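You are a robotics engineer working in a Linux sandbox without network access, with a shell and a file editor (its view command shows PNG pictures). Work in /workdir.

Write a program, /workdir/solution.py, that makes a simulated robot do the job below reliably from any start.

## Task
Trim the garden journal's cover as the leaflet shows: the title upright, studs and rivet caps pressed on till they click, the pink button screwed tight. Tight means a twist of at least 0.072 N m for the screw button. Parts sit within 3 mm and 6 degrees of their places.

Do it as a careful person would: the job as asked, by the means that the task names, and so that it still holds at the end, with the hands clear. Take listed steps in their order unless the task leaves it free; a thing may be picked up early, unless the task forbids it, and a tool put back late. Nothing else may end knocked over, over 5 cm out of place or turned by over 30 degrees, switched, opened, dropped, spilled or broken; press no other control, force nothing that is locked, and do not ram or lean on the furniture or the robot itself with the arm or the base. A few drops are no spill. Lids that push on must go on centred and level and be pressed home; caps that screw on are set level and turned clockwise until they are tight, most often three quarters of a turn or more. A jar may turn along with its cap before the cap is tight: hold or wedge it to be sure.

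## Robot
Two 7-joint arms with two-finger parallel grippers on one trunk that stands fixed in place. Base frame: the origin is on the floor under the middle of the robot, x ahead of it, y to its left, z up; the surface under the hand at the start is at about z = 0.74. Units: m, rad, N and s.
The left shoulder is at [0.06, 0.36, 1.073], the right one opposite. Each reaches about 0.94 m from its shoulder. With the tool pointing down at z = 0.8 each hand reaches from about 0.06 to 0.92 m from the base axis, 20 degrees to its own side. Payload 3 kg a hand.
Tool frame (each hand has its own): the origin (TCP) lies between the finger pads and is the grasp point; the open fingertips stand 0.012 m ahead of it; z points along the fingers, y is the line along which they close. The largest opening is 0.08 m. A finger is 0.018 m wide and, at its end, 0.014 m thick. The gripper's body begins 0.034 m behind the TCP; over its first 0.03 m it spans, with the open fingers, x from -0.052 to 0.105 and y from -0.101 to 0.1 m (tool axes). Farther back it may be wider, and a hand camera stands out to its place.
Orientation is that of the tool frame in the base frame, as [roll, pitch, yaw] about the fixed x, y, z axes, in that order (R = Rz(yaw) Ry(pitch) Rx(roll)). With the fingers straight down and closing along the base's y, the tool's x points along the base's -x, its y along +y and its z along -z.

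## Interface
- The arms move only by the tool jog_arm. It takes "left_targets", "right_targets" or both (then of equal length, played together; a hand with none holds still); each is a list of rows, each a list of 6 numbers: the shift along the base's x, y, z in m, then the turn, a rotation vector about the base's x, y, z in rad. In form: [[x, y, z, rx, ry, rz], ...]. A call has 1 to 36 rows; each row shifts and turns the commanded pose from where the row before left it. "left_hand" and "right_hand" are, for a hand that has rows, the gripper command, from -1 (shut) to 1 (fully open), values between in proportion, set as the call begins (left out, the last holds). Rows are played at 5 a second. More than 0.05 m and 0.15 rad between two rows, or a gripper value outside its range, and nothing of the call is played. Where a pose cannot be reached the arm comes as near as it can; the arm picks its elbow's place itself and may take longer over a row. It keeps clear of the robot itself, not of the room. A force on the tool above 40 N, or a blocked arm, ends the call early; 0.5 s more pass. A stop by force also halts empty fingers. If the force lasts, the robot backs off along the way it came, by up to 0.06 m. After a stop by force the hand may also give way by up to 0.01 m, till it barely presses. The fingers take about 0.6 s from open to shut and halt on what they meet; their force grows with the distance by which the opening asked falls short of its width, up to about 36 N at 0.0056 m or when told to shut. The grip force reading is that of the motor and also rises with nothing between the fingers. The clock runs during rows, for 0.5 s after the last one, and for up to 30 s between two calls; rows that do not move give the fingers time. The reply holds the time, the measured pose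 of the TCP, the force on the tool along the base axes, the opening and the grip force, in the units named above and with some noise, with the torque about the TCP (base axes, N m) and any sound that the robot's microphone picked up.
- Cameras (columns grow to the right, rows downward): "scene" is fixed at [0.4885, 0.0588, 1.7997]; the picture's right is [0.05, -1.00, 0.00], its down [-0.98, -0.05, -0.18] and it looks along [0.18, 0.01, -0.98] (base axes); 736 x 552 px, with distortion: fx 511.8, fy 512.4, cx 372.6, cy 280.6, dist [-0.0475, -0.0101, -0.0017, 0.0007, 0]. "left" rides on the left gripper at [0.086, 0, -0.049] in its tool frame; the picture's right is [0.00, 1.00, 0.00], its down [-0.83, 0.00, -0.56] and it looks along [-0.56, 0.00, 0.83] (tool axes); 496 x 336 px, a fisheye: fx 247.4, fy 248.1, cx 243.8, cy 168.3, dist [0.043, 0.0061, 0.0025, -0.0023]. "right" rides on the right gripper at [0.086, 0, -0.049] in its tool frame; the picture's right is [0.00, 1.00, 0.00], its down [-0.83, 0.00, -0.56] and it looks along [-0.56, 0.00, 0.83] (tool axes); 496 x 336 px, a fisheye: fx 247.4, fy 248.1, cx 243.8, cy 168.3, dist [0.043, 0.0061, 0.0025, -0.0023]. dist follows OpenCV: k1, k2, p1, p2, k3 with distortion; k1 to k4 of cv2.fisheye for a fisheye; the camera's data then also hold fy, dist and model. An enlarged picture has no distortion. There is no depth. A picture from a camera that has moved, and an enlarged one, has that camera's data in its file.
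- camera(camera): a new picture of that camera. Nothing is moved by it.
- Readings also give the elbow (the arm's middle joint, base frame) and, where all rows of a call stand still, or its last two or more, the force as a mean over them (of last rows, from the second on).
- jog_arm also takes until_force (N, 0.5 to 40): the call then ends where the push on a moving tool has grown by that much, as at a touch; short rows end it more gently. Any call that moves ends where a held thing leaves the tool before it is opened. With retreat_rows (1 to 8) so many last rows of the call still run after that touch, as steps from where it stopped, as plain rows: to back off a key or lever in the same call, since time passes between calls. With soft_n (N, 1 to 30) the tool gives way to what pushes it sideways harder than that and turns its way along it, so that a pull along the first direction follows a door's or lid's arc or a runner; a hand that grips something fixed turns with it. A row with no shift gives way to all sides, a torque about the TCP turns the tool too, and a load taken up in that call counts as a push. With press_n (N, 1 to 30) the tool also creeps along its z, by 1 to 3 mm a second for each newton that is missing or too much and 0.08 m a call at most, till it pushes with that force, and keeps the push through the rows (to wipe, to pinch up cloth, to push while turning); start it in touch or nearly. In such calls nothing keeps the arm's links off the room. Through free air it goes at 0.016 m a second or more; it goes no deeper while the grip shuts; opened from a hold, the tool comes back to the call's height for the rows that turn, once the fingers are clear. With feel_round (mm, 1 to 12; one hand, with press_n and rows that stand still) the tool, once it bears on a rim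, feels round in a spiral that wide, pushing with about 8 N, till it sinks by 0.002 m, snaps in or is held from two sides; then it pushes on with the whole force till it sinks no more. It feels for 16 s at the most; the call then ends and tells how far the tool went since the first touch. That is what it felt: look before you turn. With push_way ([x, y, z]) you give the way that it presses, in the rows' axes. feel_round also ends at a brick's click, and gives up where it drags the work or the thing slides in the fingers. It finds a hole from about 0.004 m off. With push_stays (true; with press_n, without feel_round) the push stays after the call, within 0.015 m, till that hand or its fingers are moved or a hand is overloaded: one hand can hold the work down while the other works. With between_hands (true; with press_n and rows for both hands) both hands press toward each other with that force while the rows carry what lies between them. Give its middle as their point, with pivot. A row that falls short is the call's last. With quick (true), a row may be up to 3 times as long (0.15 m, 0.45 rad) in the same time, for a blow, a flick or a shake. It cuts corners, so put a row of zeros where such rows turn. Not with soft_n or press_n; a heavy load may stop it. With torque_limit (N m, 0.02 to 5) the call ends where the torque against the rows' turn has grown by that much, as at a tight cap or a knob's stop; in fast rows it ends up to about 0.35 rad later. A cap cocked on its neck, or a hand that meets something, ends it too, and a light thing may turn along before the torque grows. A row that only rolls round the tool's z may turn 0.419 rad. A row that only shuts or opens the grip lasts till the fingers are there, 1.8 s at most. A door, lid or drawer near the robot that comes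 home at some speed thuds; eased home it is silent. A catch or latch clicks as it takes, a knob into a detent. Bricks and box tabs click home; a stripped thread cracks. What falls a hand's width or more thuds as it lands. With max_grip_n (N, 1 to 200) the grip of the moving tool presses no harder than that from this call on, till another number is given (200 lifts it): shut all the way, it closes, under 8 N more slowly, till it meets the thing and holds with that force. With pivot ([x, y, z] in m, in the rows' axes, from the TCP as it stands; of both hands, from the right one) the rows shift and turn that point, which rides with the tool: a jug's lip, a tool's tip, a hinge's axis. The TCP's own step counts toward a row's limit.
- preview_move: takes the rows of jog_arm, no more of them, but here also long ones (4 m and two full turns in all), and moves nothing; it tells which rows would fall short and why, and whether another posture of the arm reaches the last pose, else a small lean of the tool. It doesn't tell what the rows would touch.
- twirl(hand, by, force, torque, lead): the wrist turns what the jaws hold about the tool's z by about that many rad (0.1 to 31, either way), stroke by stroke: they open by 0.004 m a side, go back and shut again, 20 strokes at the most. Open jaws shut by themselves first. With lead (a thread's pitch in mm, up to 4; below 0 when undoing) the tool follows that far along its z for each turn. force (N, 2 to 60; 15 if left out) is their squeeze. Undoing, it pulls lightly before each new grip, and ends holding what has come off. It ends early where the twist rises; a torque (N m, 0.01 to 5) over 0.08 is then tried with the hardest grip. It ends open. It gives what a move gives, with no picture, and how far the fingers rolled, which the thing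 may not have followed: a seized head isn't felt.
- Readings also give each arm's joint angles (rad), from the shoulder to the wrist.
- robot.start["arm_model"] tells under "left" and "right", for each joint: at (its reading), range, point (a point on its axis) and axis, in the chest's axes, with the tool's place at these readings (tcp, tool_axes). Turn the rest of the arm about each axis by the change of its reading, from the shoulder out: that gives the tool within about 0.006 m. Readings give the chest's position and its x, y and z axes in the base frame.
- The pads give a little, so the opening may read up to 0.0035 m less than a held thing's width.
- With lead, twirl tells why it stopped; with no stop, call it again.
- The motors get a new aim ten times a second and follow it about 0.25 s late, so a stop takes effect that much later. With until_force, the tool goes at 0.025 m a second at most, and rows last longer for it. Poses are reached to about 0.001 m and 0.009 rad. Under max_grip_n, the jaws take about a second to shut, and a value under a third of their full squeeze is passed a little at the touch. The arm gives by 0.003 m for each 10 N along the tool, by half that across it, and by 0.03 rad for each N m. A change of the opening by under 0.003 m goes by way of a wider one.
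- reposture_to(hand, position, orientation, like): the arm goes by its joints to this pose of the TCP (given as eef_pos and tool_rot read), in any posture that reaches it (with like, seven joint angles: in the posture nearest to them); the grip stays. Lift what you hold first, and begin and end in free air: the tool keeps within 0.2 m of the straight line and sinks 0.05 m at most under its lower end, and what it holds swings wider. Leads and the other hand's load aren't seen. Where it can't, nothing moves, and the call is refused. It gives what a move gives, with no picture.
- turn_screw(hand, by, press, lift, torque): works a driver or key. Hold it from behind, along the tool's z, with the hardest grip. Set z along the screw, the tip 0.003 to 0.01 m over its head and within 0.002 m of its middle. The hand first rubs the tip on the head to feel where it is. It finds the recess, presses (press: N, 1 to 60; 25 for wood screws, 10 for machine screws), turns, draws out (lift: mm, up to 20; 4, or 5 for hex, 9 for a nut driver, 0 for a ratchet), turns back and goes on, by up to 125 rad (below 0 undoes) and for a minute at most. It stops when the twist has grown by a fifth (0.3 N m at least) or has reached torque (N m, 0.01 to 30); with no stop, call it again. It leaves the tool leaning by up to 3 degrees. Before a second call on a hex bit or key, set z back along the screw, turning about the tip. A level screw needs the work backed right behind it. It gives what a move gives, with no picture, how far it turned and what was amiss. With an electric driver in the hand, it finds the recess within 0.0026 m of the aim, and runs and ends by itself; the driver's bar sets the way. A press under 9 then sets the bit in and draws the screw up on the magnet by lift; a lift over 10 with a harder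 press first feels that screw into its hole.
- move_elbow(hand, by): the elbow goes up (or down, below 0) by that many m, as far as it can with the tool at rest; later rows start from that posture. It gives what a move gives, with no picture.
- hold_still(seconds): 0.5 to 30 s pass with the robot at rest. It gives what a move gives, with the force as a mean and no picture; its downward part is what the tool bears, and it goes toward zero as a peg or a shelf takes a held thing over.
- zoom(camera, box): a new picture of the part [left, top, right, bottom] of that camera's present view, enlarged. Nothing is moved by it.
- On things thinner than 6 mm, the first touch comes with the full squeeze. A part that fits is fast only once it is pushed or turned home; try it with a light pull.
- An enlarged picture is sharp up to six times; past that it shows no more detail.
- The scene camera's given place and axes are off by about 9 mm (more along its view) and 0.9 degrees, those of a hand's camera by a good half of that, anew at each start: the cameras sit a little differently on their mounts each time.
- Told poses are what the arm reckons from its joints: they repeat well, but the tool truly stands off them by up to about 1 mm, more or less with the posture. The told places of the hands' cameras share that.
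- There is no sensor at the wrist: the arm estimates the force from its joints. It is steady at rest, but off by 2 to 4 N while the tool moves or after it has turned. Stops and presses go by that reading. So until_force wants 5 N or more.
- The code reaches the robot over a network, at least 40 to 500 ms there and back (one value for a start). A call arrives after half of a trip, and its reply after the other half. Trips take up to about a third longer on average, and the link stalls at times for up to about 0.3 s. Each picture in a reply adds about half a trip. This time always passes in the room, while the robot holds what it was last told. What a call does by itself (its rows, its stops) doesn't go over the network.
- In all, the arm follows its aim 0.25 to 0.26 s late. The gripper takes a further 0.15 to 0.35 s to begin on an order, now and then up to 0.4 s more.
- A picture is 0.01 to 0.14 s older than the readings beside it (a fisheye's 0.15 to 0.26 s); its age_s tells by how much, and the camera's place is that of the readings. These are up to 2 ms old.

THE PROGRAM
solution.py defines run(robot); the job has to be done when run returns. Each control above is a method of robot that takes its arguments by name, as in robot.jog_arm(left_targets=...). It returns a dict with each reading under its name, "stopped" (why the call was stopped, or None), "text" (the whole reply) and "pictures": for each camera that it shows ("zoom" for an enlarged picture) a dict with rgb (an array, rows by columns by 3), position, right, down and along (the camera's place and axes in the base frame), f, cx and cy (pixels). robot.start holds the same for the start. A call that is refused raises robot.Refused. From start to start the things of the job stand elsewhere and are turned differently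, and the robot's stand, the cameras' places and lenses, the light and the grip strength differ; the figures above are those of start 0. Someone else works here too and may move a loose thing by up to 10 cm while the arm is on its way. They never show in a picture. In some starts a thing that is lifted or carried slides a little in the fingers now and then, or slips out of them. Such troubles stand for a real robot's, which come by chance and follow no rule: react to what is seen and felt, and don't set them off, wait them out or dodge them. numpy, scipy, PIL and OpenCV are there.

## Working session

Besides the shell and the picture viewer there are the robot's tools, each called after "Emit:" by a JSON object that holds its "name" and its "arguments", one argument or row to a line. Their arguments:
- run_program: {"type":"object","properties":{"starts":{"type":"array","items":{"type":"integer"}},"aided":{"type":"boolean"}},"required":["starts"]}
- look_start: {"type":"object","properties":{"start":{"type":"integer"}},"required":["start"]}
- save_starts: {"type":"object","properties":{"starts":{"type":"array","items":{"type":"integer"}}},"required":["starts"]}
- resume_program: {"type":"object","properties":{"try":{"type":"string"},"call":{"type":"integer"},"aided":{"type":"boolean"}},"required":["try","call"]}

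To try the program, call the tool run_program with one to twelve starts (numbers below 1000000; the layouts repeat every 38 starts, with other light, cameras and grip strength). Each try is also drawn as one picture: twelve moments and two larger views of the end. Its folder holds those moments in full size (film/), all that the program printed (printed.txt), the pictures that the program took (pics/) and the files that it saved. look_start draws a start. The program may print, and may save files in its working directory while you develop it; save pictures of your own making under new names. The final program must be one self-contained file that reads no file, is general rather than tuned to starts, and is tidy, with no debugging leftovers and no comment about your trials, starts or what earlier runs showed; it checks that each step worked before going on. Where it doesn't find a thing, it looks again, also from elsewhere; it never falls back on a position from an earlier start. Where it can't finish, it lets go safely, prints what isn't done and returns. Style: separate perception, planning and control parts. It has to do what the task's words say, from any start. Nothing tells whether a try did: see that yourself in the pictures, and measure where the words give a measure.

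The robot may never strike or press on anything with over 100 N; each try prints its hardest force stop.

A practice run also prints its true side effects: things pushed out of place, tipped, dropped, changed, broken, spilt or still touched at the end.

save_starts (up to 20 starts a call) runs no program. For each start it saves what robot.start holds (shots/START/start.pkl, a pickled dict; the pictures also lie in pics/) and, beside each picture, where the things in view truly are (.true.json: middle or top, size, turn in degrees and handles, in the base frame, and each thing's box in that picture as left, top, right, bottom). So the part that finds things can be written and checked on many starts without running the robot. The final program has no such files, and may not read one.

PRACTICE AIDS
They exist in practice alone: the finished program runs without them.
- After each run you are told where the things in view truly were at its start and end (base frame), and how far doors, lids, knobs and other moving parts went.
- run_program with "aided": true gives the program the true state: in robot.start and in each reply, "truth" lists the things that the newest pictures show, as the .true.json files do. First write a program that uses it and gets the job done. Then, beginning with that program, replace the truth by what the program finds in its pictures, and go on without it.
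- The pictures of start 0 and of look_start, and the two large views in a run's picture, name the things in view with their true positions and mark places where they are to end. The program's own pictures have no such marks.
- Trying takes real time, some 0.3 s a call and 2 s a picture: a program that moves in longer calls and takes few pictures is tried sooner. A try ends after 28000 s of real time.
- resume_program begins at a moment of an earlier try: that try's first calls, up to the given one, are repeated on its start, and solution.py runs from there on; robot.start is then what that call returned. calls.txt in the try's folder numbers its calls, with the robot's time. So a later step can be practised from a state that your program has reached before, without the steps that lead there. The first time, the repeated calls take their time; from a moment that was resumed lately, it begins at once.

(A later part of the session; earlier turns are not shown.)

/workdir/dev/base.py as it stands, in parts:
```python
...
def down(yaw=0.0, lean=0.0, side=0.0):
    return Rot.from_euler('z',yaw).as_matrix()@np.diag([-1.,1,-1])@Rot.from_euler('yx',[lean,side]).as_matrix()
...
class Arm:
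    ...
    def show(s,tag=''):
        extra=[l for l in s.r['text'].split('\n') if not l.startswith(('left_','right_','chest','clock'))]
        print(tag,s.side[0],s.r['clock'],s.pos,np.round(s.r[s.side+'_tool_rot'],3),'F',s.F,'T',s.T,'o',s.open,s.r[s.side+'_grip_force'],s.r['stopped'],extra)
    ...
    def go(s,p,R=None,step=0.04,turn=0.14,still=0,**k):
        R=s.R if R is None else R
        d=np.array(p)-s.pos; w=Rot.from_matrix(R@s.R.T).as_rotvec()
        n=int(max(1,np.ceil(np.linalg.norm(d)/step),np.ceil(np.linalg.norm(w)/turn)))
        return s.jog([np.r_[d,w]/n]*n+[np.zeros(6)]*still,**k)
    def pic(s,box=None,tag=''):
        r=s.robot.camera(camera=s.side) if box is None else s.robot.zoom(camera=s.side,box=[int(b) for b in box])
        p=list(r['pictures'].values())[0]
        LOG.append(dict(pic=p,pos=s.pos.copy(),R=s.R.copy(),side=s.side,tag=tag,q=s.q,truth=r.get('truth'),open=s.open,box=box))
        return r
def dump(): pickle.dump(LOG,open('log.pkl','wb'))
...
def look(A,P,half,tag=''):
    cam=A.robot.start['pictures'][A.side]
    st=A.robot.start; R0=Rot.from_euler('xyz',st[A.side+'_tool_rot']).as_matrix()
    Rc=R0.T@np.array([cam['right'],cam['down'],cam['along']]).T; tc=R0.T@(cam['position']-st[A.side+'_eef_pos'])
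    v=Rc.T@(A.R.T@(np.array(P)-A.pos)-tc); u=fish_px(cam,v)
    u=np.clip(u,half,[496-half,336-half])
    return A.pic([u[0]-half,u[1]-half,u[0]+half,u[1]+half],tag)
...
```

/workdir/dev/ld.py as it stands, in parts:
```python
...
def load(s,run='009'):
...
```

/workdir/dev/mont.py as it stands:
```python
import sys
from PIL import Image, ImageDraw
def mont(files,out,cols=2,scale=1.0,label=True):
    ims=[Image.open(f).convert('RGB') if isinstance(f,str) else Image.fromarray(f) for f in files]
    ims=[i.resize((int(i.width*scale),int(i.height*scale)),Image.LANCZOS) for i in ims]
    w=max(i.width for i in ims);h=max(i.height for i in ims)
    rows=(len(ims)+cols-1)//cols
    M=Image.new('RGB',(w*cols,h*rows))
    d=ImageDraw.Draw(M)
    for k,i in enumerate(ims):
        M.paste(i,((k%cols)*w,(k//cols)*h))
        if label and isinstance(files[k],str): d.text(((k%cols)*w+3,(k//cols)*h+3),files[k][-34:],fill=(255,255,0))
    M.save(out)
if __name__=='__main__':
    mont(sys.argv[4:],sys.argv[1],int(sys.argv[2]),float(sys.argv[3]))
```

View /workdir/v/m.png

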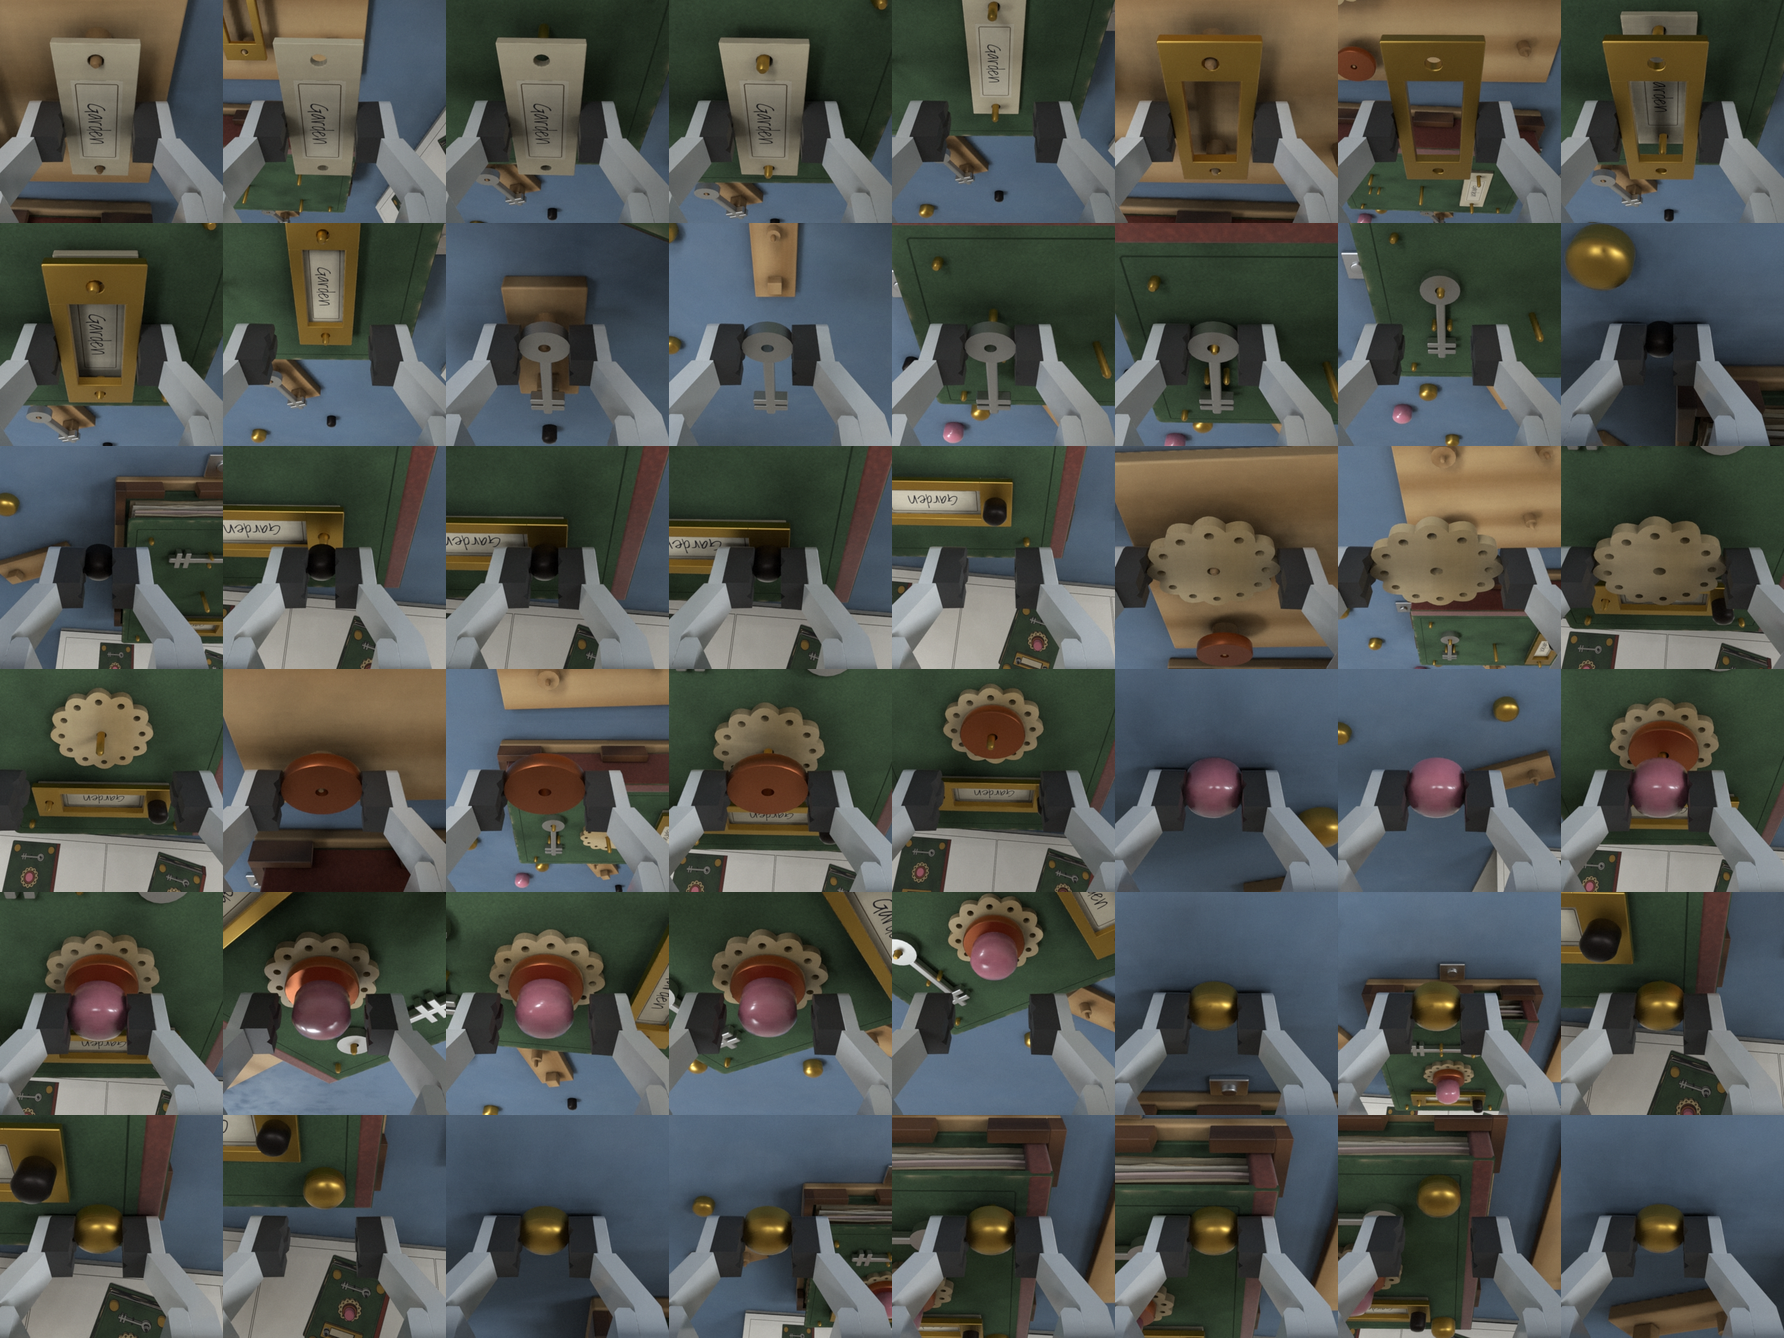

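```bash
cd /workdir
cat > dev/e9.py <<'E'
import sys
def things(T,name): return [t for t in T.values() if name in t['name']]
def run(robot):
    sys.stdout=open('out.txt','w',buffering=1)
    L=Arm(robot,'left');R=Arm(robot,'right')
    T={(t['name'],*t['centre']):t for t in robot.start['truth']}
    R.go([0.45,-0.4,1.03],down(0,0.4))
    for p in ([0.6,0.27,1.03],[0.6,0.0,1.03]):
        L.go(p,down(0,0.4),still=2); r=L.pic([80,0,416,336],'S'); T.update({(t['name'],*t['centre']):t for t in r['truth']})
    J=np.array(things(T,'journal')[0]['centre']); J=np.array([J[0]-0.0102,J[1]-0.004,0.782])
    A=L; j=A.jog
    def jog(*a,**k):
        r=j(*a,**k)
        if 'heard' in r['text'] or r['stopped']: A.show('EVENT')
        return r
    A.jog=jog
    def tr(name,tag):
        r=look(A,A.pos+A.R@[0,0,0.06],168,name)
        print('   truth',name,tag,A.pos,A.open,[(t['centre'],t['yaw'],t['tilt']) for t in sorted([t for t in r['truth'] if name in t['name']],key=lambda t:np.linalg.norm(np.array(t['centre'])-A.pos))[:1]])
    def pick(name,P,z0,yaw,w,below,grip=200):
        A.go([A.pos[0],A.pos[1],max(A.pos[2],0.84)])
        A.go([P[0],P[1],0.84],down(yaw),width=min(.08,w+0.016),still=1)
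        A.go([P[0],P[1],z0+0.012-below],down(yaw),step=0.02,still=1)
        A.jog([np.zeros(6)]*4,width=0,max_grip_n=grip)
        if A.open<w-.005: print('MISSED',name,P); A.go([P[0],P[1],0.86],still=2); tr(name,'missed'); return False
        A.go(A.pos+[0,0,0.015],step=0.005)
        A.go([P[0],P[1],0.84],still=2); tr(name,'lifted'); return A.open>w-.005
    def over(name,P,z,yaw,w):
        A.go([P[0],P[1],0.84],down(yaw),still=2)
        if A.open>w-.005 and not A.r['stopped']: A.go([P[0],P[1],z],down(yaw),step=0.02,still=2)
        else: A.jog([np.zeros(6)]*10)
        tr(name,'over'); return A.open>w-.005
    def release(name,w):
        A.jog([np.zeros(6)]*3,width=min(.08,w+0.008)); A.go(A.pos+[0,0,0.03],step=0.015,still=2)
    for name,w,below,seat,post,h in (('card',.028,.004,0,(.0593,0),.0125),('frame',.032,.004,.003,(.0593,0),.0125),('key',.021,.002,0,(-.053,.024),.01),('rosette',.054,.003,0,(0,0),.0175),('bezel',.034,.001,.006,(0,0),.0175)):
        t=things(T,name)[0]; P=np.array(t['centre']); yaw=np.radians(t['yaw'])
        if name=='key': P[:2]-=0.0254*np.array([np.cos(yaw),np.sin(yaw)])
        Q=J+[*post,0]
        if pick(name,P,0.757,yaw,w,below) and over(name,Q,Q[2]+h+0.003+0.012-below,-np.pi/2,w):
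            A.go([A.pos[0],A.pos[1],Q[2]+0.012+max(0.001,seat-below)],step=0.003,until_force=6,still=2)
            release(name,w)
    def near(name): return sorted(things(T,name),key=lambda t:np.hypot(t['centre'][0]-.06,t['centre'][1]-.36))
    jobs=[('cap',near('cap')[0],.012,(.0593,.035),.0125),('button',near('button')[0],.024,(0,0),.0175)]+[('stud',t,.021,p,.0044) for t,p in zip(near('stud'),((.0944,.054),(-.074,.054),(-.074,-.054),(.0944,-.054)))]
    for name,t,w,post,h in jobs:
        Q=J+[*post,0]
        if pick(name,t['centre'],0.74,0,w,-0.0015) and over(name,Q,Q[2]+h+.003+.0135,0,w):
            A.jog([np.zeros(6)]*10,press_n=5 if name=='button' else 18); release(name,w)
    A.go([0.6,0.15,0.95],down(0,0.3),still=2); A.pic([80,0,416,336],'S')
    dump()
E
cat dev/base.py dev/e9.py > solution.py
```

```text
(no output)
```

Emit:
{"name": "run_program", "arguments": {
  "starts": [52,90,128,166,204,242,280,318,356,394],
  "aided": true
}}

```text
start 52: the program ran to its end; ended at 221 s after 150 calls; force stops 0; side effects: none; picture: runs/013_start52/film.png
truly, at the start (base frame, m): title card middle [0.76, 0.363, 0.758], turned -87.0 degrees; label frame middle [0.695, 0.36, 0.759], turned -87.0 degrees; lace rosette middle [0.621, 0.392, 0.759], turned -87.0 degrees; copper bezel middle [0.625, 0.309, 0.76], turned -87.0 degrees; key charm middle [0.693, -0.019, 0.759], turned -67.0 degrees; corner stud middle [0.481, 0.143, 0.746], turned -163.0 degrees; corner stud middle [0.508, 0.04, 0.746], turned -130.0 degrees; corner stud middle [0.606, -0.032, 0.746], turned 86.0 degrees; corner stud middle [0.634, -0.179, 0.746], turned -28.0 degrees; rivet cap middle [0.55, 0.057, 0.745], turned 83.0 degrees; rivet cap middle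 [0.587, -0.267, 0.745], turned 28.0 degrees; rivet cap middle [0.738, -0.128, 0.745], turned 16.0 degrees; screw button middle [0.571, -0.084, 0.748], turned -139.0 degrees; peg board middle [0.687, 0.36, 0.751], turned -87.0 degrees; garden journal middle [0.69, 0.15, 0.774], turned -90.0 degrees
truly, at the end (base frame, m): title card middle [0.738, 0.146, 0.783], turned -90.0 degrees; label frame middle [0.738, 0.147, 0.787], turned -90.0 degrees; lace rosette middle [0.68, 0.147, 0.784], turned -90.0 degrees; copper bezel middle [0.68, 0.147, 0.789], turned -90.0 degrees; key charm middle [0.627, 0.145, 0.784], turned -89.0 degrees; corner stud middle [0.774, 0.201, 0.788], turned -164.0 degrees; corner stud middle [0.606, 0.2, 0.788], turned -129.0 degrees; corner stud middle [0.606, 0.092, 0.788], turned 85.0 degrees; corner stud middle [0.774, 0.093, 0.788], turned -28.0 degrees; rivet cap middle [0.739, 0.182, 0.795], turned 80.0 degrees; rivet cap middle [0.587, -0.267, 0.745], turned 28.0 degrees; rivet cap middle [0.738, -0.128, 0.745], turned 16.0 degrees; screw button middle [0.68, 0.146, 0.804], turned -139.0 degrees; garden journal middle [0.69, 0.151, 0.774], turned -90.0 degrees; charm rest middle [0.693, -0.019, 0.751], turned -67.0 degrees; peg board middle [0.687, 0.36, 0.751], turned -87.0 degrees

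start 90: the program ran to its end; ended at 238 s after 150 calls; force stops 0; side effects: none; picture: runs/013_start90/film.png
truly, at the start (base frame, m): title card middle [0.76, 0.363, 0.758], turned -87.0 degrees; label frame middle [0.695, 0.36, 0.759], turned -87.0 degrees; lace rosette middle [0.621, 0.392, 0.759], turned -87.0 degrees; copper bezel middle [0.625, 0.309, 0.76], turned -87.0 degrees; key charm middle [0.693, -0.019, 0.759], turned -67.0 degrees; corner stud middle [0.481, 0.143, 0.746], turned -163.0 degrees; corner stud middle [0.508, 0.04, 0.746], turned -130.0 degrees; corner stud middle [0.606, -0.031, 0.746], turned 86.0 degrees; corner stud middle [0.634, -0.179, 0.746], turned -28.0 degrees; rivet cap middle [0.55, 0.057, 0.745], turned 83.0 degrees; rivet cap middle [0.587, -0.267, 0.745], turned 28.0 degrees; rivet cap middle [0.739, -0.128, 0.745], turned 16.0 degrees; screw button middle [0.571, -0.084, 0.748], turned -139.0 degrees; peg board middle [0.687, 0.36, 0.751], turned -87.0 degrees; charm rest middle [0.693, -0.018, 0.751], turned -67.0 degrees; garden journal middle [0.69, 0.15, 0.774], turned -90.0 degrees
truly, at the end (base frame, m): title card middle [0.739, 0.147, 0.783], turned -90.0 degrees; label frame middle [0.739, 0.147, 0.787], turned -90.0 degrees; lace rosette middle [0.681, 0.147, 0.784], turned -90.0 degrees; copper bezel middle [0.68, 0.147, 0.789], turned -91.0 degrees; key charm middle [0.628, 0.145, 0.784], turned -90.0 degrees; corner stud middle [0.78, 0.201, 0.792], turned -162.0 degrees; corner stud middle [0.606, 0.201, 0.788], turned -129.0 degrees; corner stud middle [0.606, 0.093, 0.788], turned 85.0 degrees; corner stud middle [0.774, 0.093, 0.788], turned -30.0 degrees;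 rivet cap middle [0.739, 0.182, 0.795], turned 81.0 degrees; rivet cap middle [0.587, -0.267, 0.745], turned 28.0 degrees; rivet cap middle [0.739, -0.128, 0.745], turned 16.0 degrees; screw button middle [0.68, 0.147, 0.804], turned -141.0 degrees; garden journal middle [0.69, 0.151, 0.774], turned -90.0 degrees; charm rest middle [0.693, -0.018, 0.751], turned -67.0 degrees; peg board middle [0.687, 0.36, 0.751], turned -87.0 degrees

start 128: the program ran to its end; ended at 250 s after 150 calls; force stops 0; side effects: none; picture: runs/013_start128/film.png
truly, at the start (base frame, m): title card middle [0.76, 0.363, 0.758], turned -87.0 degrees; label frame middle [0.695, 0.36, 0.759], turned -87.0 degrees; lace rosette middle [0.621, 0.392, 0.759], turned -87.0 degrees; copper bezel middle [0.625, 0.309, 0.76], turned -87.0 degrees; key charm middle [0.693, -0.019, 0.759], turned -67.0 degrees; corner stud middle [0.481, 0.143, 0.746], turned -163.0 degrees; corner stud middle [0.508, 0.04, 0.746], turned -130.0 degrees; corner stud middle [0.606, -0.031, 0.746], turned 86.0 degrees; corner stud middle [0.634, -0.179, 0.746], turned -28.0 degrees; rivet cap middle [0.55, 0.057, 0.745], turned 83.0 degrees; rivet cap middle [0.587, -0.267, 0.745], turned 28.0 degrees; rivet cap middle [0.739, -0.128, 0.745], turned 16.0 degrees; screw button middle [0.571, -0.084, 0.748], turned -139.0 degrees; charm rest middle [0.693, -0.018, 0.751], turned -67.0 degrees; peg board middle [0.687, 0.36, 0.751], turned -87.0 degrees; garden journal middle [0.69, 0.15, 0.774], turned -90.0 degrees
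truly, at the end (base frame, m): title card middle [0.739, 0.146, 0.783], turned -90.0 degrees; label frame middle [0.739, 0.146, 0.787], turned -90.0 degrees; lace rosette middle [0.681, 0.146, 0.784], turned -90.0 degrees; copper bezel middle [0.68, 0.145, 0.789], turned -91.0 degrees; key charm middle [0.628, 0.144, 0.784], turned -90.0 degrees; corner stud middle [0.775, 0.2, 0.788], turned -164.0 degrees; corner stud middle [0.607, 0.2, 0.788], turned -129.0 degrees; corner stud middle [0.607, 0.092, 0.788], turned 85.0 degrees; corner stud middle [0.775, 0.092, 0.788], turned -30.0 degrees; rivet cap middle [0.74, 0.181, 0.795], turned 81.0 degrees; rivet cap middle [0.587, -0.267, 0.745], turned 28.0 degrees; rivet cap middle [0.739, -0.128, 0.745], turned 16.0 degrees; screw button middle [0.681, 0.146, 0.804], turned -140.0 degrees; garden journal middle [0.691, 0.15, 0.774], turned -90.0 degrees; charm rest middle [0.693, -0.018, 0.751], turned -67.0 degrees; peg board middle [0.687, 0.36, 0.751], turned -87.0 degrees

start 166: the program ran to its end; ended at 263 s after 150 calls; force stops 0; side effects: none; picture: runs/013_start166/film.png
truly, at the start (base frame, m): title card middle [0.76, 0.363, 0.758], turned -87.0 degrees; label frame middle [0.695, 0.36, 0.759], turned -87.0 degrees; lace rosette middle [0.621, 0.392, 0.759], turned -87.0 degrees; copper bezel middle [0.625, 0.309, 0.76], turned -87.0 degrees; key charm middle [0.693, -0.019, 0.759], turned -67.0 degrees; corner stud middle [0.481, 0.143, 0.746], turned -163.0 degrees; corner stud middle [0.508, 0.04, 0.746], turned -130.0 degrees; corner stud middle [0.606, -0.031, 0.746], turned 86.0 degrees; corner stud middle [0.634, -0.179, 0.746], turned -28.0 degrees;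 rivet cap middle [0.55, 0.057, 0.745], turned 83.0 degrees; rivet cap middle [0.587, -0.267, 0.745], turned 28.0 degrees; rivet cap middle [0.739, -0.128, 0.745], turned 16.0 degrees; screw button middle [0.571, -0.084, 0.748], turned -139.0 degrees; charm rest middle [0.693, -0.018, 0.751], turned -67.0 degrees; peg board middle [0.687, 0.36, 0.751], turned -87.0 degrees; garden journal middle [0.69, 0.15, 0.774], turned -90.0 degrees
truly, at the end (base frame, m): title card middle [0.739, 0.146, 0.783], turned -90.0 degrees; label frame middle [0.74, 0.146, 0.787], turned -90.0 degrees; lace rosette middle [0.68, 0.145, 0.784], turned -91.0 degrees; copper bezel middle [0.68, 0.146, 0.789], turned -91.0 degrees; key charm middle [0.628, 0.143, 0.784], turned -90.0 degrees; corner stud middle [0.775, 0.2, 0.788], turned -162.0 degrees; corner stud middle [0.607, 0.199, 0.788], turned -129.0 degrees; corner stud middle [0.607, 0.091, 0.788], turned 85.0 degrees; corner stud middle [0.775, 0.092, 0.788], turned -29.0 degrees; rivet cap middle [0.74, 0.181, 0.795], turned 81.0 degrees; rivet cap middle [0.587, -0.267, 0.745], turned 28.0 degrees; rivet cap middle [0.739, -0.128, 0.745], turned 16.0 degrees; screw button middle [0.681, 0.145, 0.804], turned -140.0 degrees; garden journal middle [0.691, 0.149, 0.774], turned -90.0 degrees; charm rest middle [0.693, -0.018, 0.751], turned -67.0 degrees; peg board middle [0.687, 0.36, 0.751], turned -87.0 degrees

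start 204: the program ran to its end; ended at 233 s after 150 calls; force stops 0; side effects: none; picture: runs/013_start204/film.png
truly, at the start (base frame, m): title card middle [0.76, 0.363, 0.758], turned -87.0 degrees; label frame middle [0.695, 0.36, 0.759], turned -87.0 degrees; lace rosette middle [0.621, 0.392, 0.759], turned -87.0 degrees; copper bezel middle [0.625, 0.309, 0.76], turned -87.0 degrees; key charm middle [0.693, -0.019, 0.759], turned -67.0 degrees; corner stud middle [0.481, 0.143, 0.746], turned -163.0 degrees; corner stud middle [0.508, 0.04, 0.746], turned -130.0 degrees; corner stud middle [0.606, -0.031, 0.746], turned 86.0 degrees; corner stud middle [0.634, -0.179, 0.746], turned -28.0 degrees; rivet cap middle [0.55, 0.057, 0.745], turned 83.0 degrees; rivet cap middle [0.587, -0.267, 0.745], turned 28.0 degrees; rivet cap middle [0.739, -0.128, 0.745], turned 16.0 degrees; screw button middle [0.571, -0.084, 0.748], turned -139.0 degrees; peg board middle [0.687, 0.36, 0.751], turned -87.0 degrees; garden journal middle [0.69, 0.15, 0.774], turned -90.0 degrees; charm rest middle [0.693, -0.018, 0.751], turned -67.0 degrees
truly, at the end (base frame, m): title card middle [0.739, 0.146, 0.783], turned -90.0 degrees; label frame middle [0.739, 0.146, 0.787], turned -90.0 degrees; lace rosette middle [0.68, 0.145, 0.784], turned -100.0 degrees; copper bezel middle [0.68, 0.145, 0.789], turned -97.0 degrees; key charm middle [0.628, 0.144, 0.784], turned -90.0 degrees; corner stud middle [0.774, 0.2, 0.788], turned -165.0 degrees; corner stud middle [0.606, 0.2, 0.788], turned -130.0 degrees; corner stud middle [0.606, 0.092, 0.788], turned 85.0 degrees; corner stud middle [0.774, 0.092, 0.788], turned -29.0 degrees; rivet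 cap middle [0.739, 0.181, 0.795], turned 82.0 degrees; rivet cap middle [0.587, -0.267, 0.745], turned 28.0 degrees; rivet cap middle [0.739, -0.128, 0.745], turned 16.0 degrees; screw button middle [0.68, 0.146, 0.804], turned -140.0 degrees; garden journal middle [0.69, 0.15, 0.774], turned -90.0 degrees; charm rest middle [0.693, -0.018, 0.751], turned -67.0 degrees; peg board middle [0.688, 0.36, 0.751], turned -87.0 degrees

start 242: the program ran to its end; ended at 226 s after 150 calls; force stops 0; side effects: none; picture: runs/013_start242/film.png
truly, at the start (base frame, m): title card middle [0.76, 0.363, 0.758], turned -87.0 degrees; label frame middle [0.695, 0.36, 0.759], turned -87.0 degrees; lace rosette middle [0.621, 0.392, 0.759], turned -87.0 degrees; copper bezel middle [0.625, 0.309, 0.76], turned -87.0 degrees; key charm middle [0.693, -0.019, 0.759], turned -67.0 degrees; corner stud middle [0.481, 0.143, 0.746], turned -163.0 degrees; corner stud middle [0.508, 0.04, 0.746], turned -130.0 degrees; corner stud middle [0.606, -0.031, 0.746], turned 86.0 degrees; corner stud middle [0.634, -0.179, 0.746], turned -28.0 degrees; rivet cap middle [0.55, 0.057, 0.745], turned 83.0 degrees; rivet cap middle [0.587, -0.267, 0.745], turned 28.0 degrees; rivet cap middle [0.739, -0.128, 0.745], turned 16.0 degrees; screw button middle [0.571, -0.084, 0.748], turned -139.0 degrees; peg board middle [0.687, 0.36, 0.751], turned -87.0 degrees; charm rest middle [0.693, -0.018, 0.751], turned -67.0 degrees; garden journal middle [0.69, 0.15, 0.774], turned -90.0 degrees
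truly, at the end (base frame, m): title card middle [0.739, 0.147, 0.783], turned -90.0 degrees; label frame middle [0.739, 0.147, 0.787], turned -90.0 degrees; lace rosette middle [0.68, 0.146, 0.784], turned -90.0 degrees; copper bezel middle [0.68, 0.146, 0.789], turned -96.0 degrees; key charm middle [0.628, 0.145, 0.784], turned -90.0 degrees; corner stud middle [0.774, 0.201, 0.788], turned -163.0 degrees; corner stud middle [0.606, 0.2, 0.788], turned -130.0 degrees; corner stud middle [0.607, 0.092, 0.788], turned 85.0 degrees; corner stud middle [0.775, 0.093, 0.788], turned -30.0 degrees; rivet cap middle [0.739, 0.182, 0.795], turned 81.0 degrees; rivet cap middle [0.587, -0.267, 0.745], turned 28.0 degrees; rivet cap middle [0.739, -0.128, 0.745], turned 16.0 degrees; screw button middle [0.68, 0.146, 0.804], turned -139.0 degrees; garden journal middle [0.69, 0.15, 0.774], turned -90.0 degrees; charm rest middle [0.693, -0.018, 0.751], turned -67.0 degrees; peg board middle [0.687, 0.36, 0.751], turned -87.0 degrees

start 280: the program ran to its end; ended at 215 s after 150 calls; force stops 0; side effects: none; picture: runs/013_start280/film.png
truly, at the start (base frame, m): title card middle [0.76, 0.363, 0.758], turned -87.0 degrees; label frame middle [0.695, 0.36, 0.759], turned -87.0 degrees; lace rosette middle [0.621, 0.392, 0.759], turned -87.0 degrees; copper bezel middle [0.625, 0.309, 0.76], turned -87.0 degrees; key charm middle [0.693, -0.019, 0.759], turned -67.0 degrees; corner stud middle [0.481, 0.143, 0.746], turned -163.0 degrees; corner stud middle [0.508, 0.04, 0.746], turned -130.0 degrees; corner stud middle [0.606, -0.031, 0.746], turned 86.0 degrees; corner stud middle [0.634, -0.179, 0.746], turned -28.0 degrees;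 rivet cap middle [0.55, 0.057, 0.745], turned 83.0 degrees; rivet cap middle [0.587, -0.267, 0.745], turned 28.0 degrees; rivet cap middle [0.739, -0.128, 0.745], turned 16.0 degrees; screw button middle [0.571, -0.084, 0.748], turned -139.0 degrees; peg board middle [0.687, 0.36, 0.751], turned -87.0 degrees; charm rest middle [0.693, -0.018, 0.751], turned -67.0 degrees; garden journal middle [0.69, 0.15, 0.774], turned -90.0 degrees
truly, at the end (base frame, m): title card middle [0.739, 0.147, 0.783], turned -90.0 degrees; label frame middle [0.739, 0.147, 0.787], turned -90.0 degrees; lace rosette middle [0.68, 0.147, 0.784], turned -91.0 degrees; copper bezel middle [0.68, 0.147, 0.789], turned -91.0 degrees; key charm middle [0.628, 0.144, 0.784], turned -91.0 degrees; corner stud middle [0.774, 0.201, 0.788], turned -163.0 degrees; corner stud middle [0.606, 0.2, 0.788], turned -129.0 degrees; corner stud middle [0.607, 0.092, 0.788], turned 86.0 degrees; corner stud middle [0.775, 0.093, 0.788], turned -28.0 degrees; rivet cap middle [0.739, 0.181, 0.795], turned 82.0 degrees; rivet cap middle [0.587, -0.267, 0.745], turned 28.0 degrees; rivet cap middle [0.739, -0.128, 0.745], turned 16.0 degrees; screw button middle [0.674, 0.145, 0.805], turned -130.0 degrees; garden journal middle [0.691, 0.15, 0.774], turned -90.0 degrees; charm rest middle [0.693, -0.018, 0.751], turned -67.0 degrees; peg board middle [0.687, 0.36, 0.751], turned -87.0 degrees

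start 318: the program ran to its end; ended at 220 s after 143 calls; force stops 0; side effects: none; picture: runs/013_start318/film.png
truly, at the start (base frame, m): title card middle [0.76, 0.363, 0.758], turned -87.0 degrees; label frame middle [0.695, 0.36, 0.759], turned -87.0 degrees; lace rosette middle [0.621, 0.392, 0.759], turned -87.0 degrees; copper bezel middle [0.625, 0.309, 0.76], turned -87.0 degrees; key charm middle [0.693, -0.019, 0.759], turned -67.0 degrees; corner stud middle [0.481, 0.143, 0.746], turned -163.0 degrees; corner stud middle [0.508, 0.04, 0.746], turned -130.0 degrees; corner stud middle [0.606, -0.032, 0.746], turned 86.0 degrees; corner stud middle [0.634, -0.179, 0.746], turned -28.0 degrees; rivet cap middle [0.55, 0.057, 0.745], turned 83.0 degrees; rivet cap middle [0.587, -0.267, 0.745], turned 28.0 degrees; rivet cap middle [0.738, -0.128, 0.745], turned 16.0 degrees; screw button middle [0.571, -0.084, 0.748], turned -139.0 degrees; peg board middle [0.687, 0.36, 0.751], turned -87.0 degrees; charm rest middle [0.693, -0.019, 0.751], turned -67.0 degrees; garden journal middle [0.69, 0.15, 0.774], turned -90.0 degrees
truly, at the end (base frame, m): title card middle [0.739, 0.147, 0.783], turned -90.0 degrees; label frame middle [0.739, 0.146, 0.787], turned -90.0 degrees; lace rosette middle [0.681, 0.146, 0.784], turned -91.0 degrees; copper bezel middle [0.68, 0.146, 0.789], turned -91.0 degrees; key charm middle [0.628, 0.145, 0.784], turned -90.0 degrees; corner stud middle [0.775, 0.2, 0.788], turned -164.0 degrees; corner stud middle [0.607, 0.2, 0.788], turned -129.0 degrees; corner stud middle [0.543, -0.039, 0.746], turned 93.0 degrees; corner stud middle [0.774, 0.092, 0.788], turned -30.0 degrees;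 rivet cap middle [0.739, 0.181, 0.795], turned 82.0 degrees; rivet cap middle [0.587, -0.267, 0.745], turned 28.0 degrees; rivet cap middle [0.738, -0.128, 0.745], turned 16.0 degrees; screw button middle [0.68, 0.146, 0.804], turned -148.0 degrees; garden journal middle [0.69, 0.15, 0.774], turned -90.0 degrees; charm rest middle [0.693, -0.019, 0.751], turned -67.0 degrees; peg board middle [0.687, 0.36, 0.751], turned -87.0 degrees

start 356: the program ran to its end; ended at 214 s after 150 calls; force stops 0; side effects: none; picture: runs/013_start356/film.png
truly, at the start (base frame, m): title card middle [0.76, 0.363, 0.758], turned -87.0 degrees; label frame middle [0.695, 0.36, 0.759], turned -87.0 degrees; lace rosette middle [0.621, 0.392, 0.759], turned -87.0 degrees; copper bezel middle [0.625, 0.309, 0.76], turned -87.0 degrees; key charm middle [0.693, -0.019, 0.759], turned -67.0 degrees; corner stud middle [0.481, 0.143, 0.746], turned -163.0 degrees; corner stud middle [0.508, 0.04, 0.746], turned -130.0 degrees; corner stud middle [0.606, -0.031, 0.746], turned 86.0 degrees; corner stud middle [0.634, -0.179, 0.746], turned -28.0 degrees; rivet cap middle [0.55, 0.057, 0.745], turned 83.0 degrees; rivet cap middle [0.587, -0.267, 0.745], turned 28.0 degrees; rivet cap middle [0.739, -0.128, 0.745], turned 16.0 degrees; screw button middle [0.571, -0.084, 0.748], turned -139.0 degrees; charm rest middle [0.693, -0.018, 0.751], turned -67.0 degrees; garden journal middle [0.69, 0.15, 0.774], turned -90.0 degrees; peg board middle [0.687, 0.36, 0.751], turned -87.0 degrees
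truly, at the end (base frame, m): title card middle [0.739, 0.146, 0.783], turned -90.0 degrees; label frame middle [0.739, 0.146, 0.787], turned -90.0 degrees; lace rosette middle [0.681, 0.146, 0.784], turned -91.0 degrees; copper bezel middle [0.68, 0.146, 0.789], turned -91.0 degrees; key charm middle [0.628, 0.144, 0.784], turned -91.0 degrees; corner stud middle [0.774, 0.2, 0.788], turned -164.0 degrees; corner stud middle [0.606, 0.199, 0.788], turned -129.0 degrees; corner stud middle [0.606, 0.091, 0.788], turned 85.0 degrees; corner stud middle [0.774, 0.092, 0.788], turned -30.0 degrees; rivet cap middle [0.739, 0.181, 0.795], turned 82.0 degrees; rivet cap middle [0.587, -0.267, 0.745], turned 28.0 degrees; rivet cap middle [0.739, -0.128, 0.745], turned 16.0 degrees; screw button middle [0.68, 0.146, 0.804], turned -139.0 degrees; garden journal middle [0.69, 0.15, 0.774], turned -90.0 degrees; charm rest middle [0.693, -0.018, 0.751], turned -67.0 degrees; peg board middle [0.687, 0.36, 0.751], turned -87.0 degrees

start 394: the program ran to its end; ended at 204 s after 143 calls; force stops 0; side effects: none; picture: runs/013_start394/film.png
truly, at the start (base frame, m): title card middle [0.76, 0.363, 0.758], turned -87.0 degrees; label frame middle [0.695, 0.36, 0.759], turned -87.0 degrees; lace rosette middle [0.621, 0.392, 0.759], turned -87.0 degrees; copper bezel middle [0.625, 0.309, 0.76], turned -87.0 degrees; key charm middle [0.693, -0.019, 0.759], turned -67.0 degrees; corner stud middle [0.481, 0.143, 0.746], turned -163.0 degrees; corner stud middle [0.508, 0.04, 0.746], turned -130.0 degrees; corner stud middle [0.606, -0.032, 0.746], turned 86.0 degrees; corner stud middle [0.634, -0.179, 0.746], turned -28.0 degrees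; rivet cap middle [0.55, 0.057, 0.745], turned 83.0 degrees; rivet cap middle [0.587, -0.267, 0.745], turned 28.0 degrees; rivet cap middle [0.738, -0.128, 0.745], turned 16.0 degrees; screw button middle [0.571, -0.084, 0.748], turned -139.0 degrees; peg board middle [0.687, 0.36, 0.751], turned -87.0 degrees; charm rest middle [0.693, -0.019, 0.751], turned -67.0 degrees; garden journal middle [0.69, 0.15, 0.774], turned -90.0 degrees
truly, at the end (base frame, m): title card middle [0.739, 0.145, 0.783], turned -90.0 degrees; label frame middle [0.739, 0.146, 0.787], turned -90.0 degrees; lace rosette middle [0.681, 0.145, 0.784], turned -93.0 degrees; copper bezel middle [0.68, 0.146, 0.789], turned -90.0 degrees; key charm middle [0.627, 0.144, 0.784], turned -90.0 degrees; corner stud middle [0.774, 0.199, 0.788], turned -165.0 degrees; corner stud middle [0.606, 0.199, 0.788], turned -127.0 degrees; corner stud middle [0.606, 0.091, 0.788], turned 85.0 degrees; corner stud middle [0.576, -0.191, 0.746], turned -37.0 degrees; rivet cap middle [0.739, 0.18, 0.795], turned 82.0 degrees; rivet cap middle [0.587, -0.267, 0.745], turned 28.0 degrees; rivet cap middle [0.738, -0.128, 0.745], turned 16.0 degrees; screw button middle [0.68, 0.145, 0.804], turned -140.0 degrees; garden journal middle [0.69, 0.149, 0.774], turned -90.0 degrees; charm rest middle [0.693, -0.019, 0.751], turned -67.0 degrees; peg board middle [0.687, 0.36, 0.751], turned -87.0 degrees
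```

```bash
cd /workdir; grep -h -A1 -E "MISSED" runs/013_start*/out.txt | cut -c1-200; grep -E "EVENT" runs/013_start*/out.txt | grep -v "None.*heard: snap'\]" | sed -e 's/\["left joints allow[^]]*\]",\? \?//' | cut -c1-330; python3 - <<'E'
import pickle,glob,numpy as np
np.set_printoptions(precision=1,suppress=True,linewidth=200)
for f in sorted(glob.glob('runs/013_start*/log.pkl')):
    L=pickle.load(open(f,'rb')); out=[]
    for l in L:
        if l['tag']=='S': continue
        c=[t for t in l['truth'] if l['tag'] in t['name']]
        if not c: out.append(l['tag']+' none'); continue
        t=min(c,key=lambda t:np.linalg.norm(t['centre']-l['pos']))
        d=(np.array(t['centre'])-l['pos'])@l['R']*1e3
        e=d-{'card':(0,0,6.3),'frame':(0,0,6),'key':(-25.4,0,7.8),'rosette':(0,0,7),'bezel':(0,0,8),'cap':(0,0,8),'button':(0,0,5.5),'stud':(0,0,7.5)}[l['tag']]
        if np.abs(e).max()>1.7 or t['tilt']>2: out.append(f"{l['tag']} z{l['pos'][2]:.2f} {e} yaw{t['yaw']} tilt{t['tilt']} o{l['open']}")
    print(f[9:-8],*out,sep='\n   ')
E
```

```text
MISSED stud [0.606, -0.032, 0.746]
   truth stud missed [ 0.6063 -0.0319  0.8602] 0.0 [([0.543, -0.039, 0.746], 93.0, 0)]
--
MISSED stud [0.634, -0.179, 0.746]
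   truth stud missed [ 0.6346 -0.1793  0.8597] 0.0 [([0.576, -0.191, 0.746], -37.0, 0)]
runs/013_start52/out.txt:EVENT l 93.9 [0.6795 0.1461 0.8105] [ 3.141e+00 -2.000e-03  1.576e+00] F [-0.4  0.4 -0.4] T [-0.11 -0.18 -0.02] o 0.0331 23.8 stopped in row 3 (left hand): the force on the tool changed by as much as was asked; the commanded pose now lies on the row's line, as far along as the tool got "stopped in row 3 
start128
   stud z0.80 [0.1 0.2 0.5] yaw-164.0 tilt4 o0.0196
start166
start204
start242
start280
start318
   stud z0.80 [-0.1 -0.4  3.2] yaw-164.0 tilt0 o0.0197
   stud z0.86 [ 63.3  -7.3 106.7] yaw93.0 tilt0 o0.0
   stud z0.80 [-0.1  0.   3.1] yaw-30.0 tilt1 o0.0197
start356
start394
   stud z0.86 [ 59.2 -11.8 105.9] yaw-37.0 tilt0 o0.0
start52
start90
```

```bash
cd /workdir && sed -e 's/\["left joints allow[^]]*\]",\? \?//' runs/013_start90/out.txt | sed -n 11,22p | cut -c1-200; sed -e 's/\["left joints allow[^]]*\]",\? \?//' runs/013_start280/out.txt | sed -n 11,16p | cut -c1-200;  sed -e 's/\["left joints allow[^]]*\]",\? \?//' runs/013_start318/out.txt | cut -c1-200; python3 - <<'E'
import pickle,sys
sys.path.insert(0,'dev')
from mont import mont
ims=[]
for s,ii in ((90,(17,-1)),(280,(15,-1)),(318,(16,17))):
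    L=pickle.load(open(f'runs/013_start{s}/log.pkl','rb')); ims+=[L[i]['pic']['rgb'] for i in ii]
mont(ims,'v/m.png',3,1)
E
```

```text
   truth cap lifted [0.5503 0.0571 0.84  ] 0.0112 [([0.55, 0.058, 0.832], 83.0, 0)]
   truth cap over [0.7392 0.1809 0.8109] 0.0112 [([0.739, 0.182, 0.803], 83.0, 0)]
EVENT l 124.4 [0.7397 0.1805 0.802 ] [-3.138  0.004  3.136] F [-7.5 -0.6 17.7] T [ 0.12 -0.13  0.14] o 0.0112 36.3 None 'heard: snap']
   truth button lifted [ 0.5713 -0.0835  0.8408] 0.0231 [([0.571, -0.083, 0.835], -140.0, 0)]
   truth button over [0.6798 0.1463 0.816 ] 0.0231 [([0.679, 0.147, 0.811], -141.0, 0)]
   truth stud lifted [0.4809 0.143  0.8397] 0.0197 [([0.481, 0.144, 0.832], -164.0, 1)]
   truth stud over [0.7746 0.1996 0.8026] 0.0197 [([0.775, 0.201, 0.795], -164.0, 1)]
   truth stud lifted [0.5078 0.0393 0.8401] 0.0201 [([0.507, 0.04, 0.833], -130.0, 0)]
   truth stud over [0.6059 0.2002 0.8025] 0.0201 [([0.605, 0.201, 0.796], -129.0, 1)]
EVENT l 188.6 [0.6061 0.1998 0.7951] [ 3.138  0.    -3.14 ] F [-4.6 -2.3 16. ] T [ 0.23 -0.09 -0.05] o 0.0201 36.0 None 'heard: snap']
   truth stud lifted [ 0.6056 -0.0313  0.8398] 0.0201 [([0.606, -0.03, 0.832], 86.0, 0)]
   truth stud over [0.6064 0.0917 0.8026] 0.0201 [([0.606, 0.093, 0.795], 85.0, 0)]
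   truth cap lifted [0.5502 0.0569 0.8397] 0.0113 [([0.551, 0.057, 0.832], 83.0, 0)]
   truth cap over [0.7392 0.181  0.8106] 0.0113 [([0.74, 0.181, 0.802], 83.0, 0)]
EVENT l 111.3 [0.7389 0.1816 0.8024] [ 3.141  0.005 -3.138] F [-12.5   5.4  18.8] T [-0.69 -0.34  0.25] o 0.0111 43.4 None 'heard: snap']
   truth button lifted [ 0.5719 -0.0835  0.8405] 0.023 [([0.571, -0.083, 0.835], -140.0, 0)]
   truth button over [0.6796 0.1457 0.8158] 0.023 [([0.678, 0.146, 0.811], -140.0, 1)]
   truth stud lifted [0.4811 0.1429 0.8402] 0.0197 [([0.481, 0.143, 0.833], -163.0, 0)]
   truth card lifted [0.7604 0.3632 0.8405] 0.0273 [([0.761, 0.364, 0.834], -87.0, 1)]
   truth card over [0.7385 0.146  0.8061] 0.0273 [([0.739, 0.147, 0.8], -90.0, 1)]
   truth frame lifted [0.695  0.3591 0.8402] 0.0313 [([0.695, 0.359, 0.835], -87.0, 1)]
   truth frame over [0.7394 0.1464 0.8063] 0.0313 [([0.739, 0.146, 0.801], -90.0, 0)]
   truth key lifted [0.6832 0.0037 0.8404] 0.0203 [([0.694, -0.02, 0.833], -67.0, 1)]
   truth key over [0.6268 0.1699 0.8046] 0.0203 [([0.627, 0.144, 0.797], -90.0, 0)]
   truth rosette lifted [0.6208 0.392  0.8396] 0.0532 [([0.621, 0.392, 0.833], -87.0, 0)]
   truth rosette over [0.6797 0.1461 0.8111] 0.0532 [([0.68, 0.146, 0.805], -91.0, 0)]
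   truth bezel lifted [0.6249 0.3085 0.8398] 0.0332 [([0.625, 0.308, 0.832], -87.0, 1)]
   truth bezel over [0.6798 0.1461 0.8137] 0.0332 [([0.68, 0.146, 0.806], -91.0, 1)]
   truth cap lifted [0.55   0.0569 0.8398] 0.0116 [([0.551, 0.057, 0.832], 83.0, 0)]
   truth cap over [0.7395 0.1807 0.8112] 0.0116 [([0.74, 0.181, 0.804], 83.0, 1)]
EVENT l 121.4 [0.7395 0.1811 0.8019] [-3.136  0.     3.141] F [-8.   0.9 17.9] T [0.39 0.   0.11] o 0.0116 21.8 None 'heard: snap']
   truth button lifted [ 0.5708 -0.0842  0.8403] 0.0232 [([0.572, -0.084, 0.834], -139.0, 0)]
   truth button over [0.6797 0.146  0.8154] 0.023 [([0.68, 0.146, 0.809], -148.0, 0)]
   truth stud lifted [0.4809 0.1428 0.8401] 0.0197 [([0.481, 0.143, 0.833], -163.0, 0)]
   truth stud over [0.7739 0.1994 0.8027] 0.0197 [([0.774, 0.199, 0.792], -164.0, 0)]
EVENT l 163.1 [0.7757 0.1998 0.7957] [-3.14   0.005 -3.141] F [-7.   0.2 18.2] T [ 0.54 -0.11  0.13] o 0.02 22.2 None 'heard: snap']
   truth stud lifted [0.5078 0.0396 0.8397] 0.0203 [([0.508, 0.039, 0.833], -130.0, 0)]
   truth stud over [0.6064 0.2003 0.8023] 0.0203 [([0.606, 0.2, 0.796], -130.0, 0)]
EVENT l 184.1 [0.6065 0.2    0.7942] [-3.142e+00  2.000e-03  3.140e+00] F [-7.6  0.6 17.6] T [ 0.4  -0.09  0.09] o 0.02 22.0 None 'heard: snap']
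MISSED stud [0.606, -0.032, 0.746]
   truth stud missed [ 0.6063 -0.0319  0.8602] 0.0 [([0.543, -0.039, 0.746], 93.0, 0)]
   truth stud lifted [ 0.6341 -0.1789  0.8396] 0.0197 [([0.634, -0.179, 0.831], -28.0, 0)]
   truth stud over [0.7739 0.092  0.8026] 0.0197 [([0.774, 0.092, 0.792], -30.0, 1)]
EVENT l 213.7 [0.7754 0.0919 0.7959] [-3.138  0.007  3.138] F [-8.4  1.1 18.1] T [ 0.4  -0.32  0.17] o 0.02 21.6 None 'heard: snap']
```

View /workdir/v/m.png

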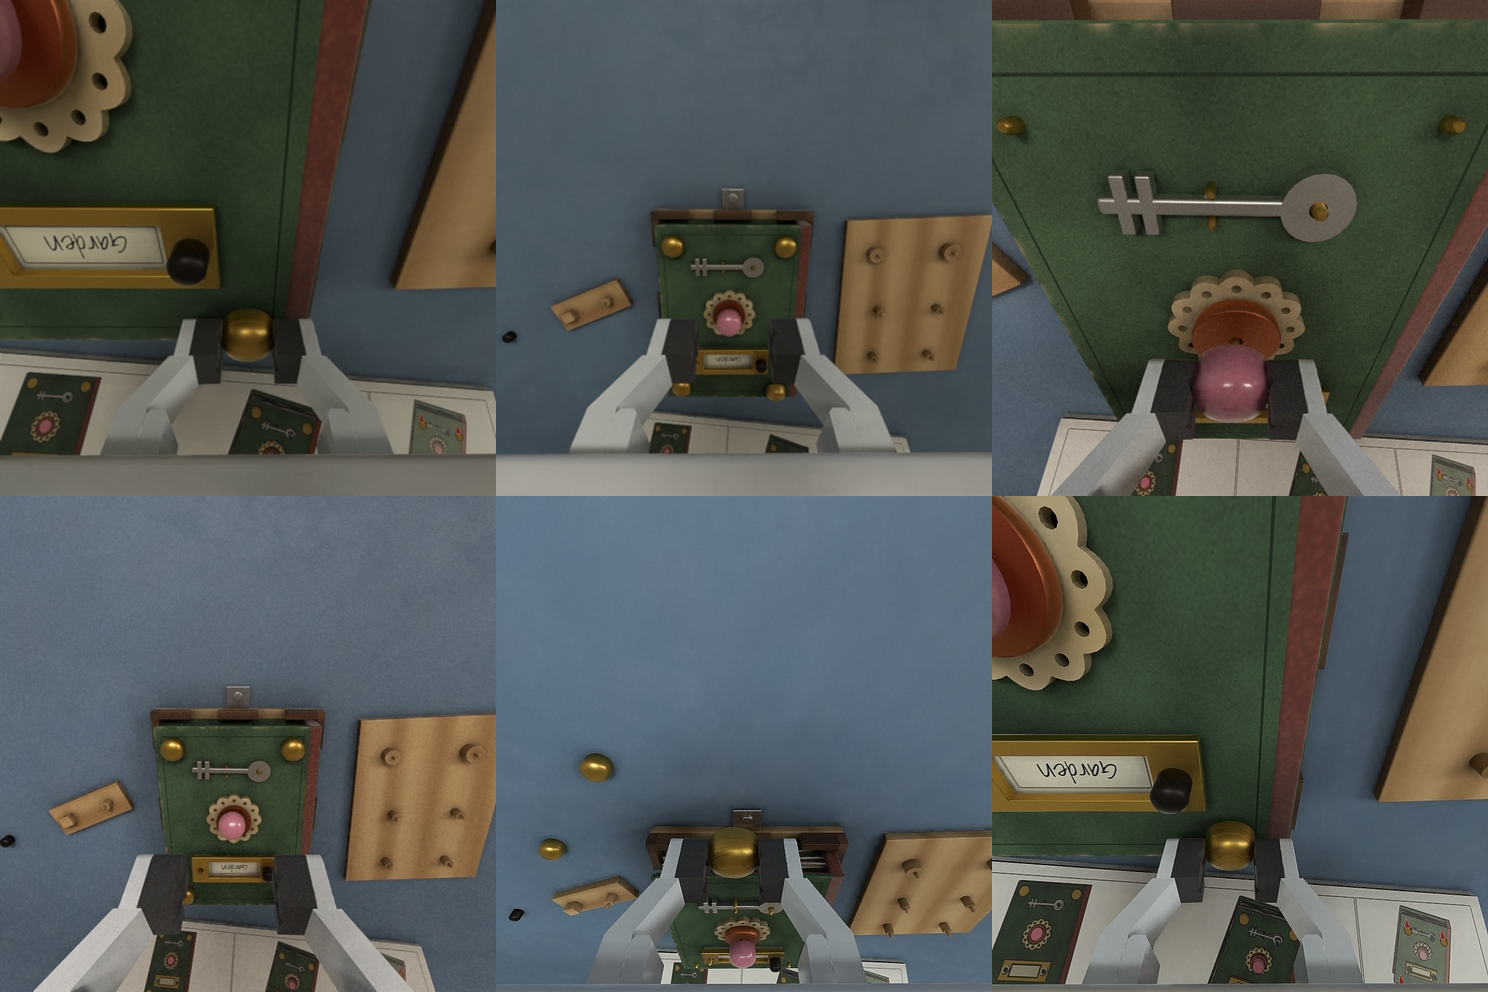

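```bash
cd /workdir
python3 - <<'E'
import pickle,sys
sys.path.insert(0,'dev')
from mont import mont
ims=[]
for s in (3,18):
    L=pickle.load(open(f'runs/009_start{s}/log.pkl','rb')); ims+=[l['pic']['rgb'] for l in L if l['tag']=='S']
mont(ims,'v/m.png',4,0.9)
E
```

```text
(no output)
```

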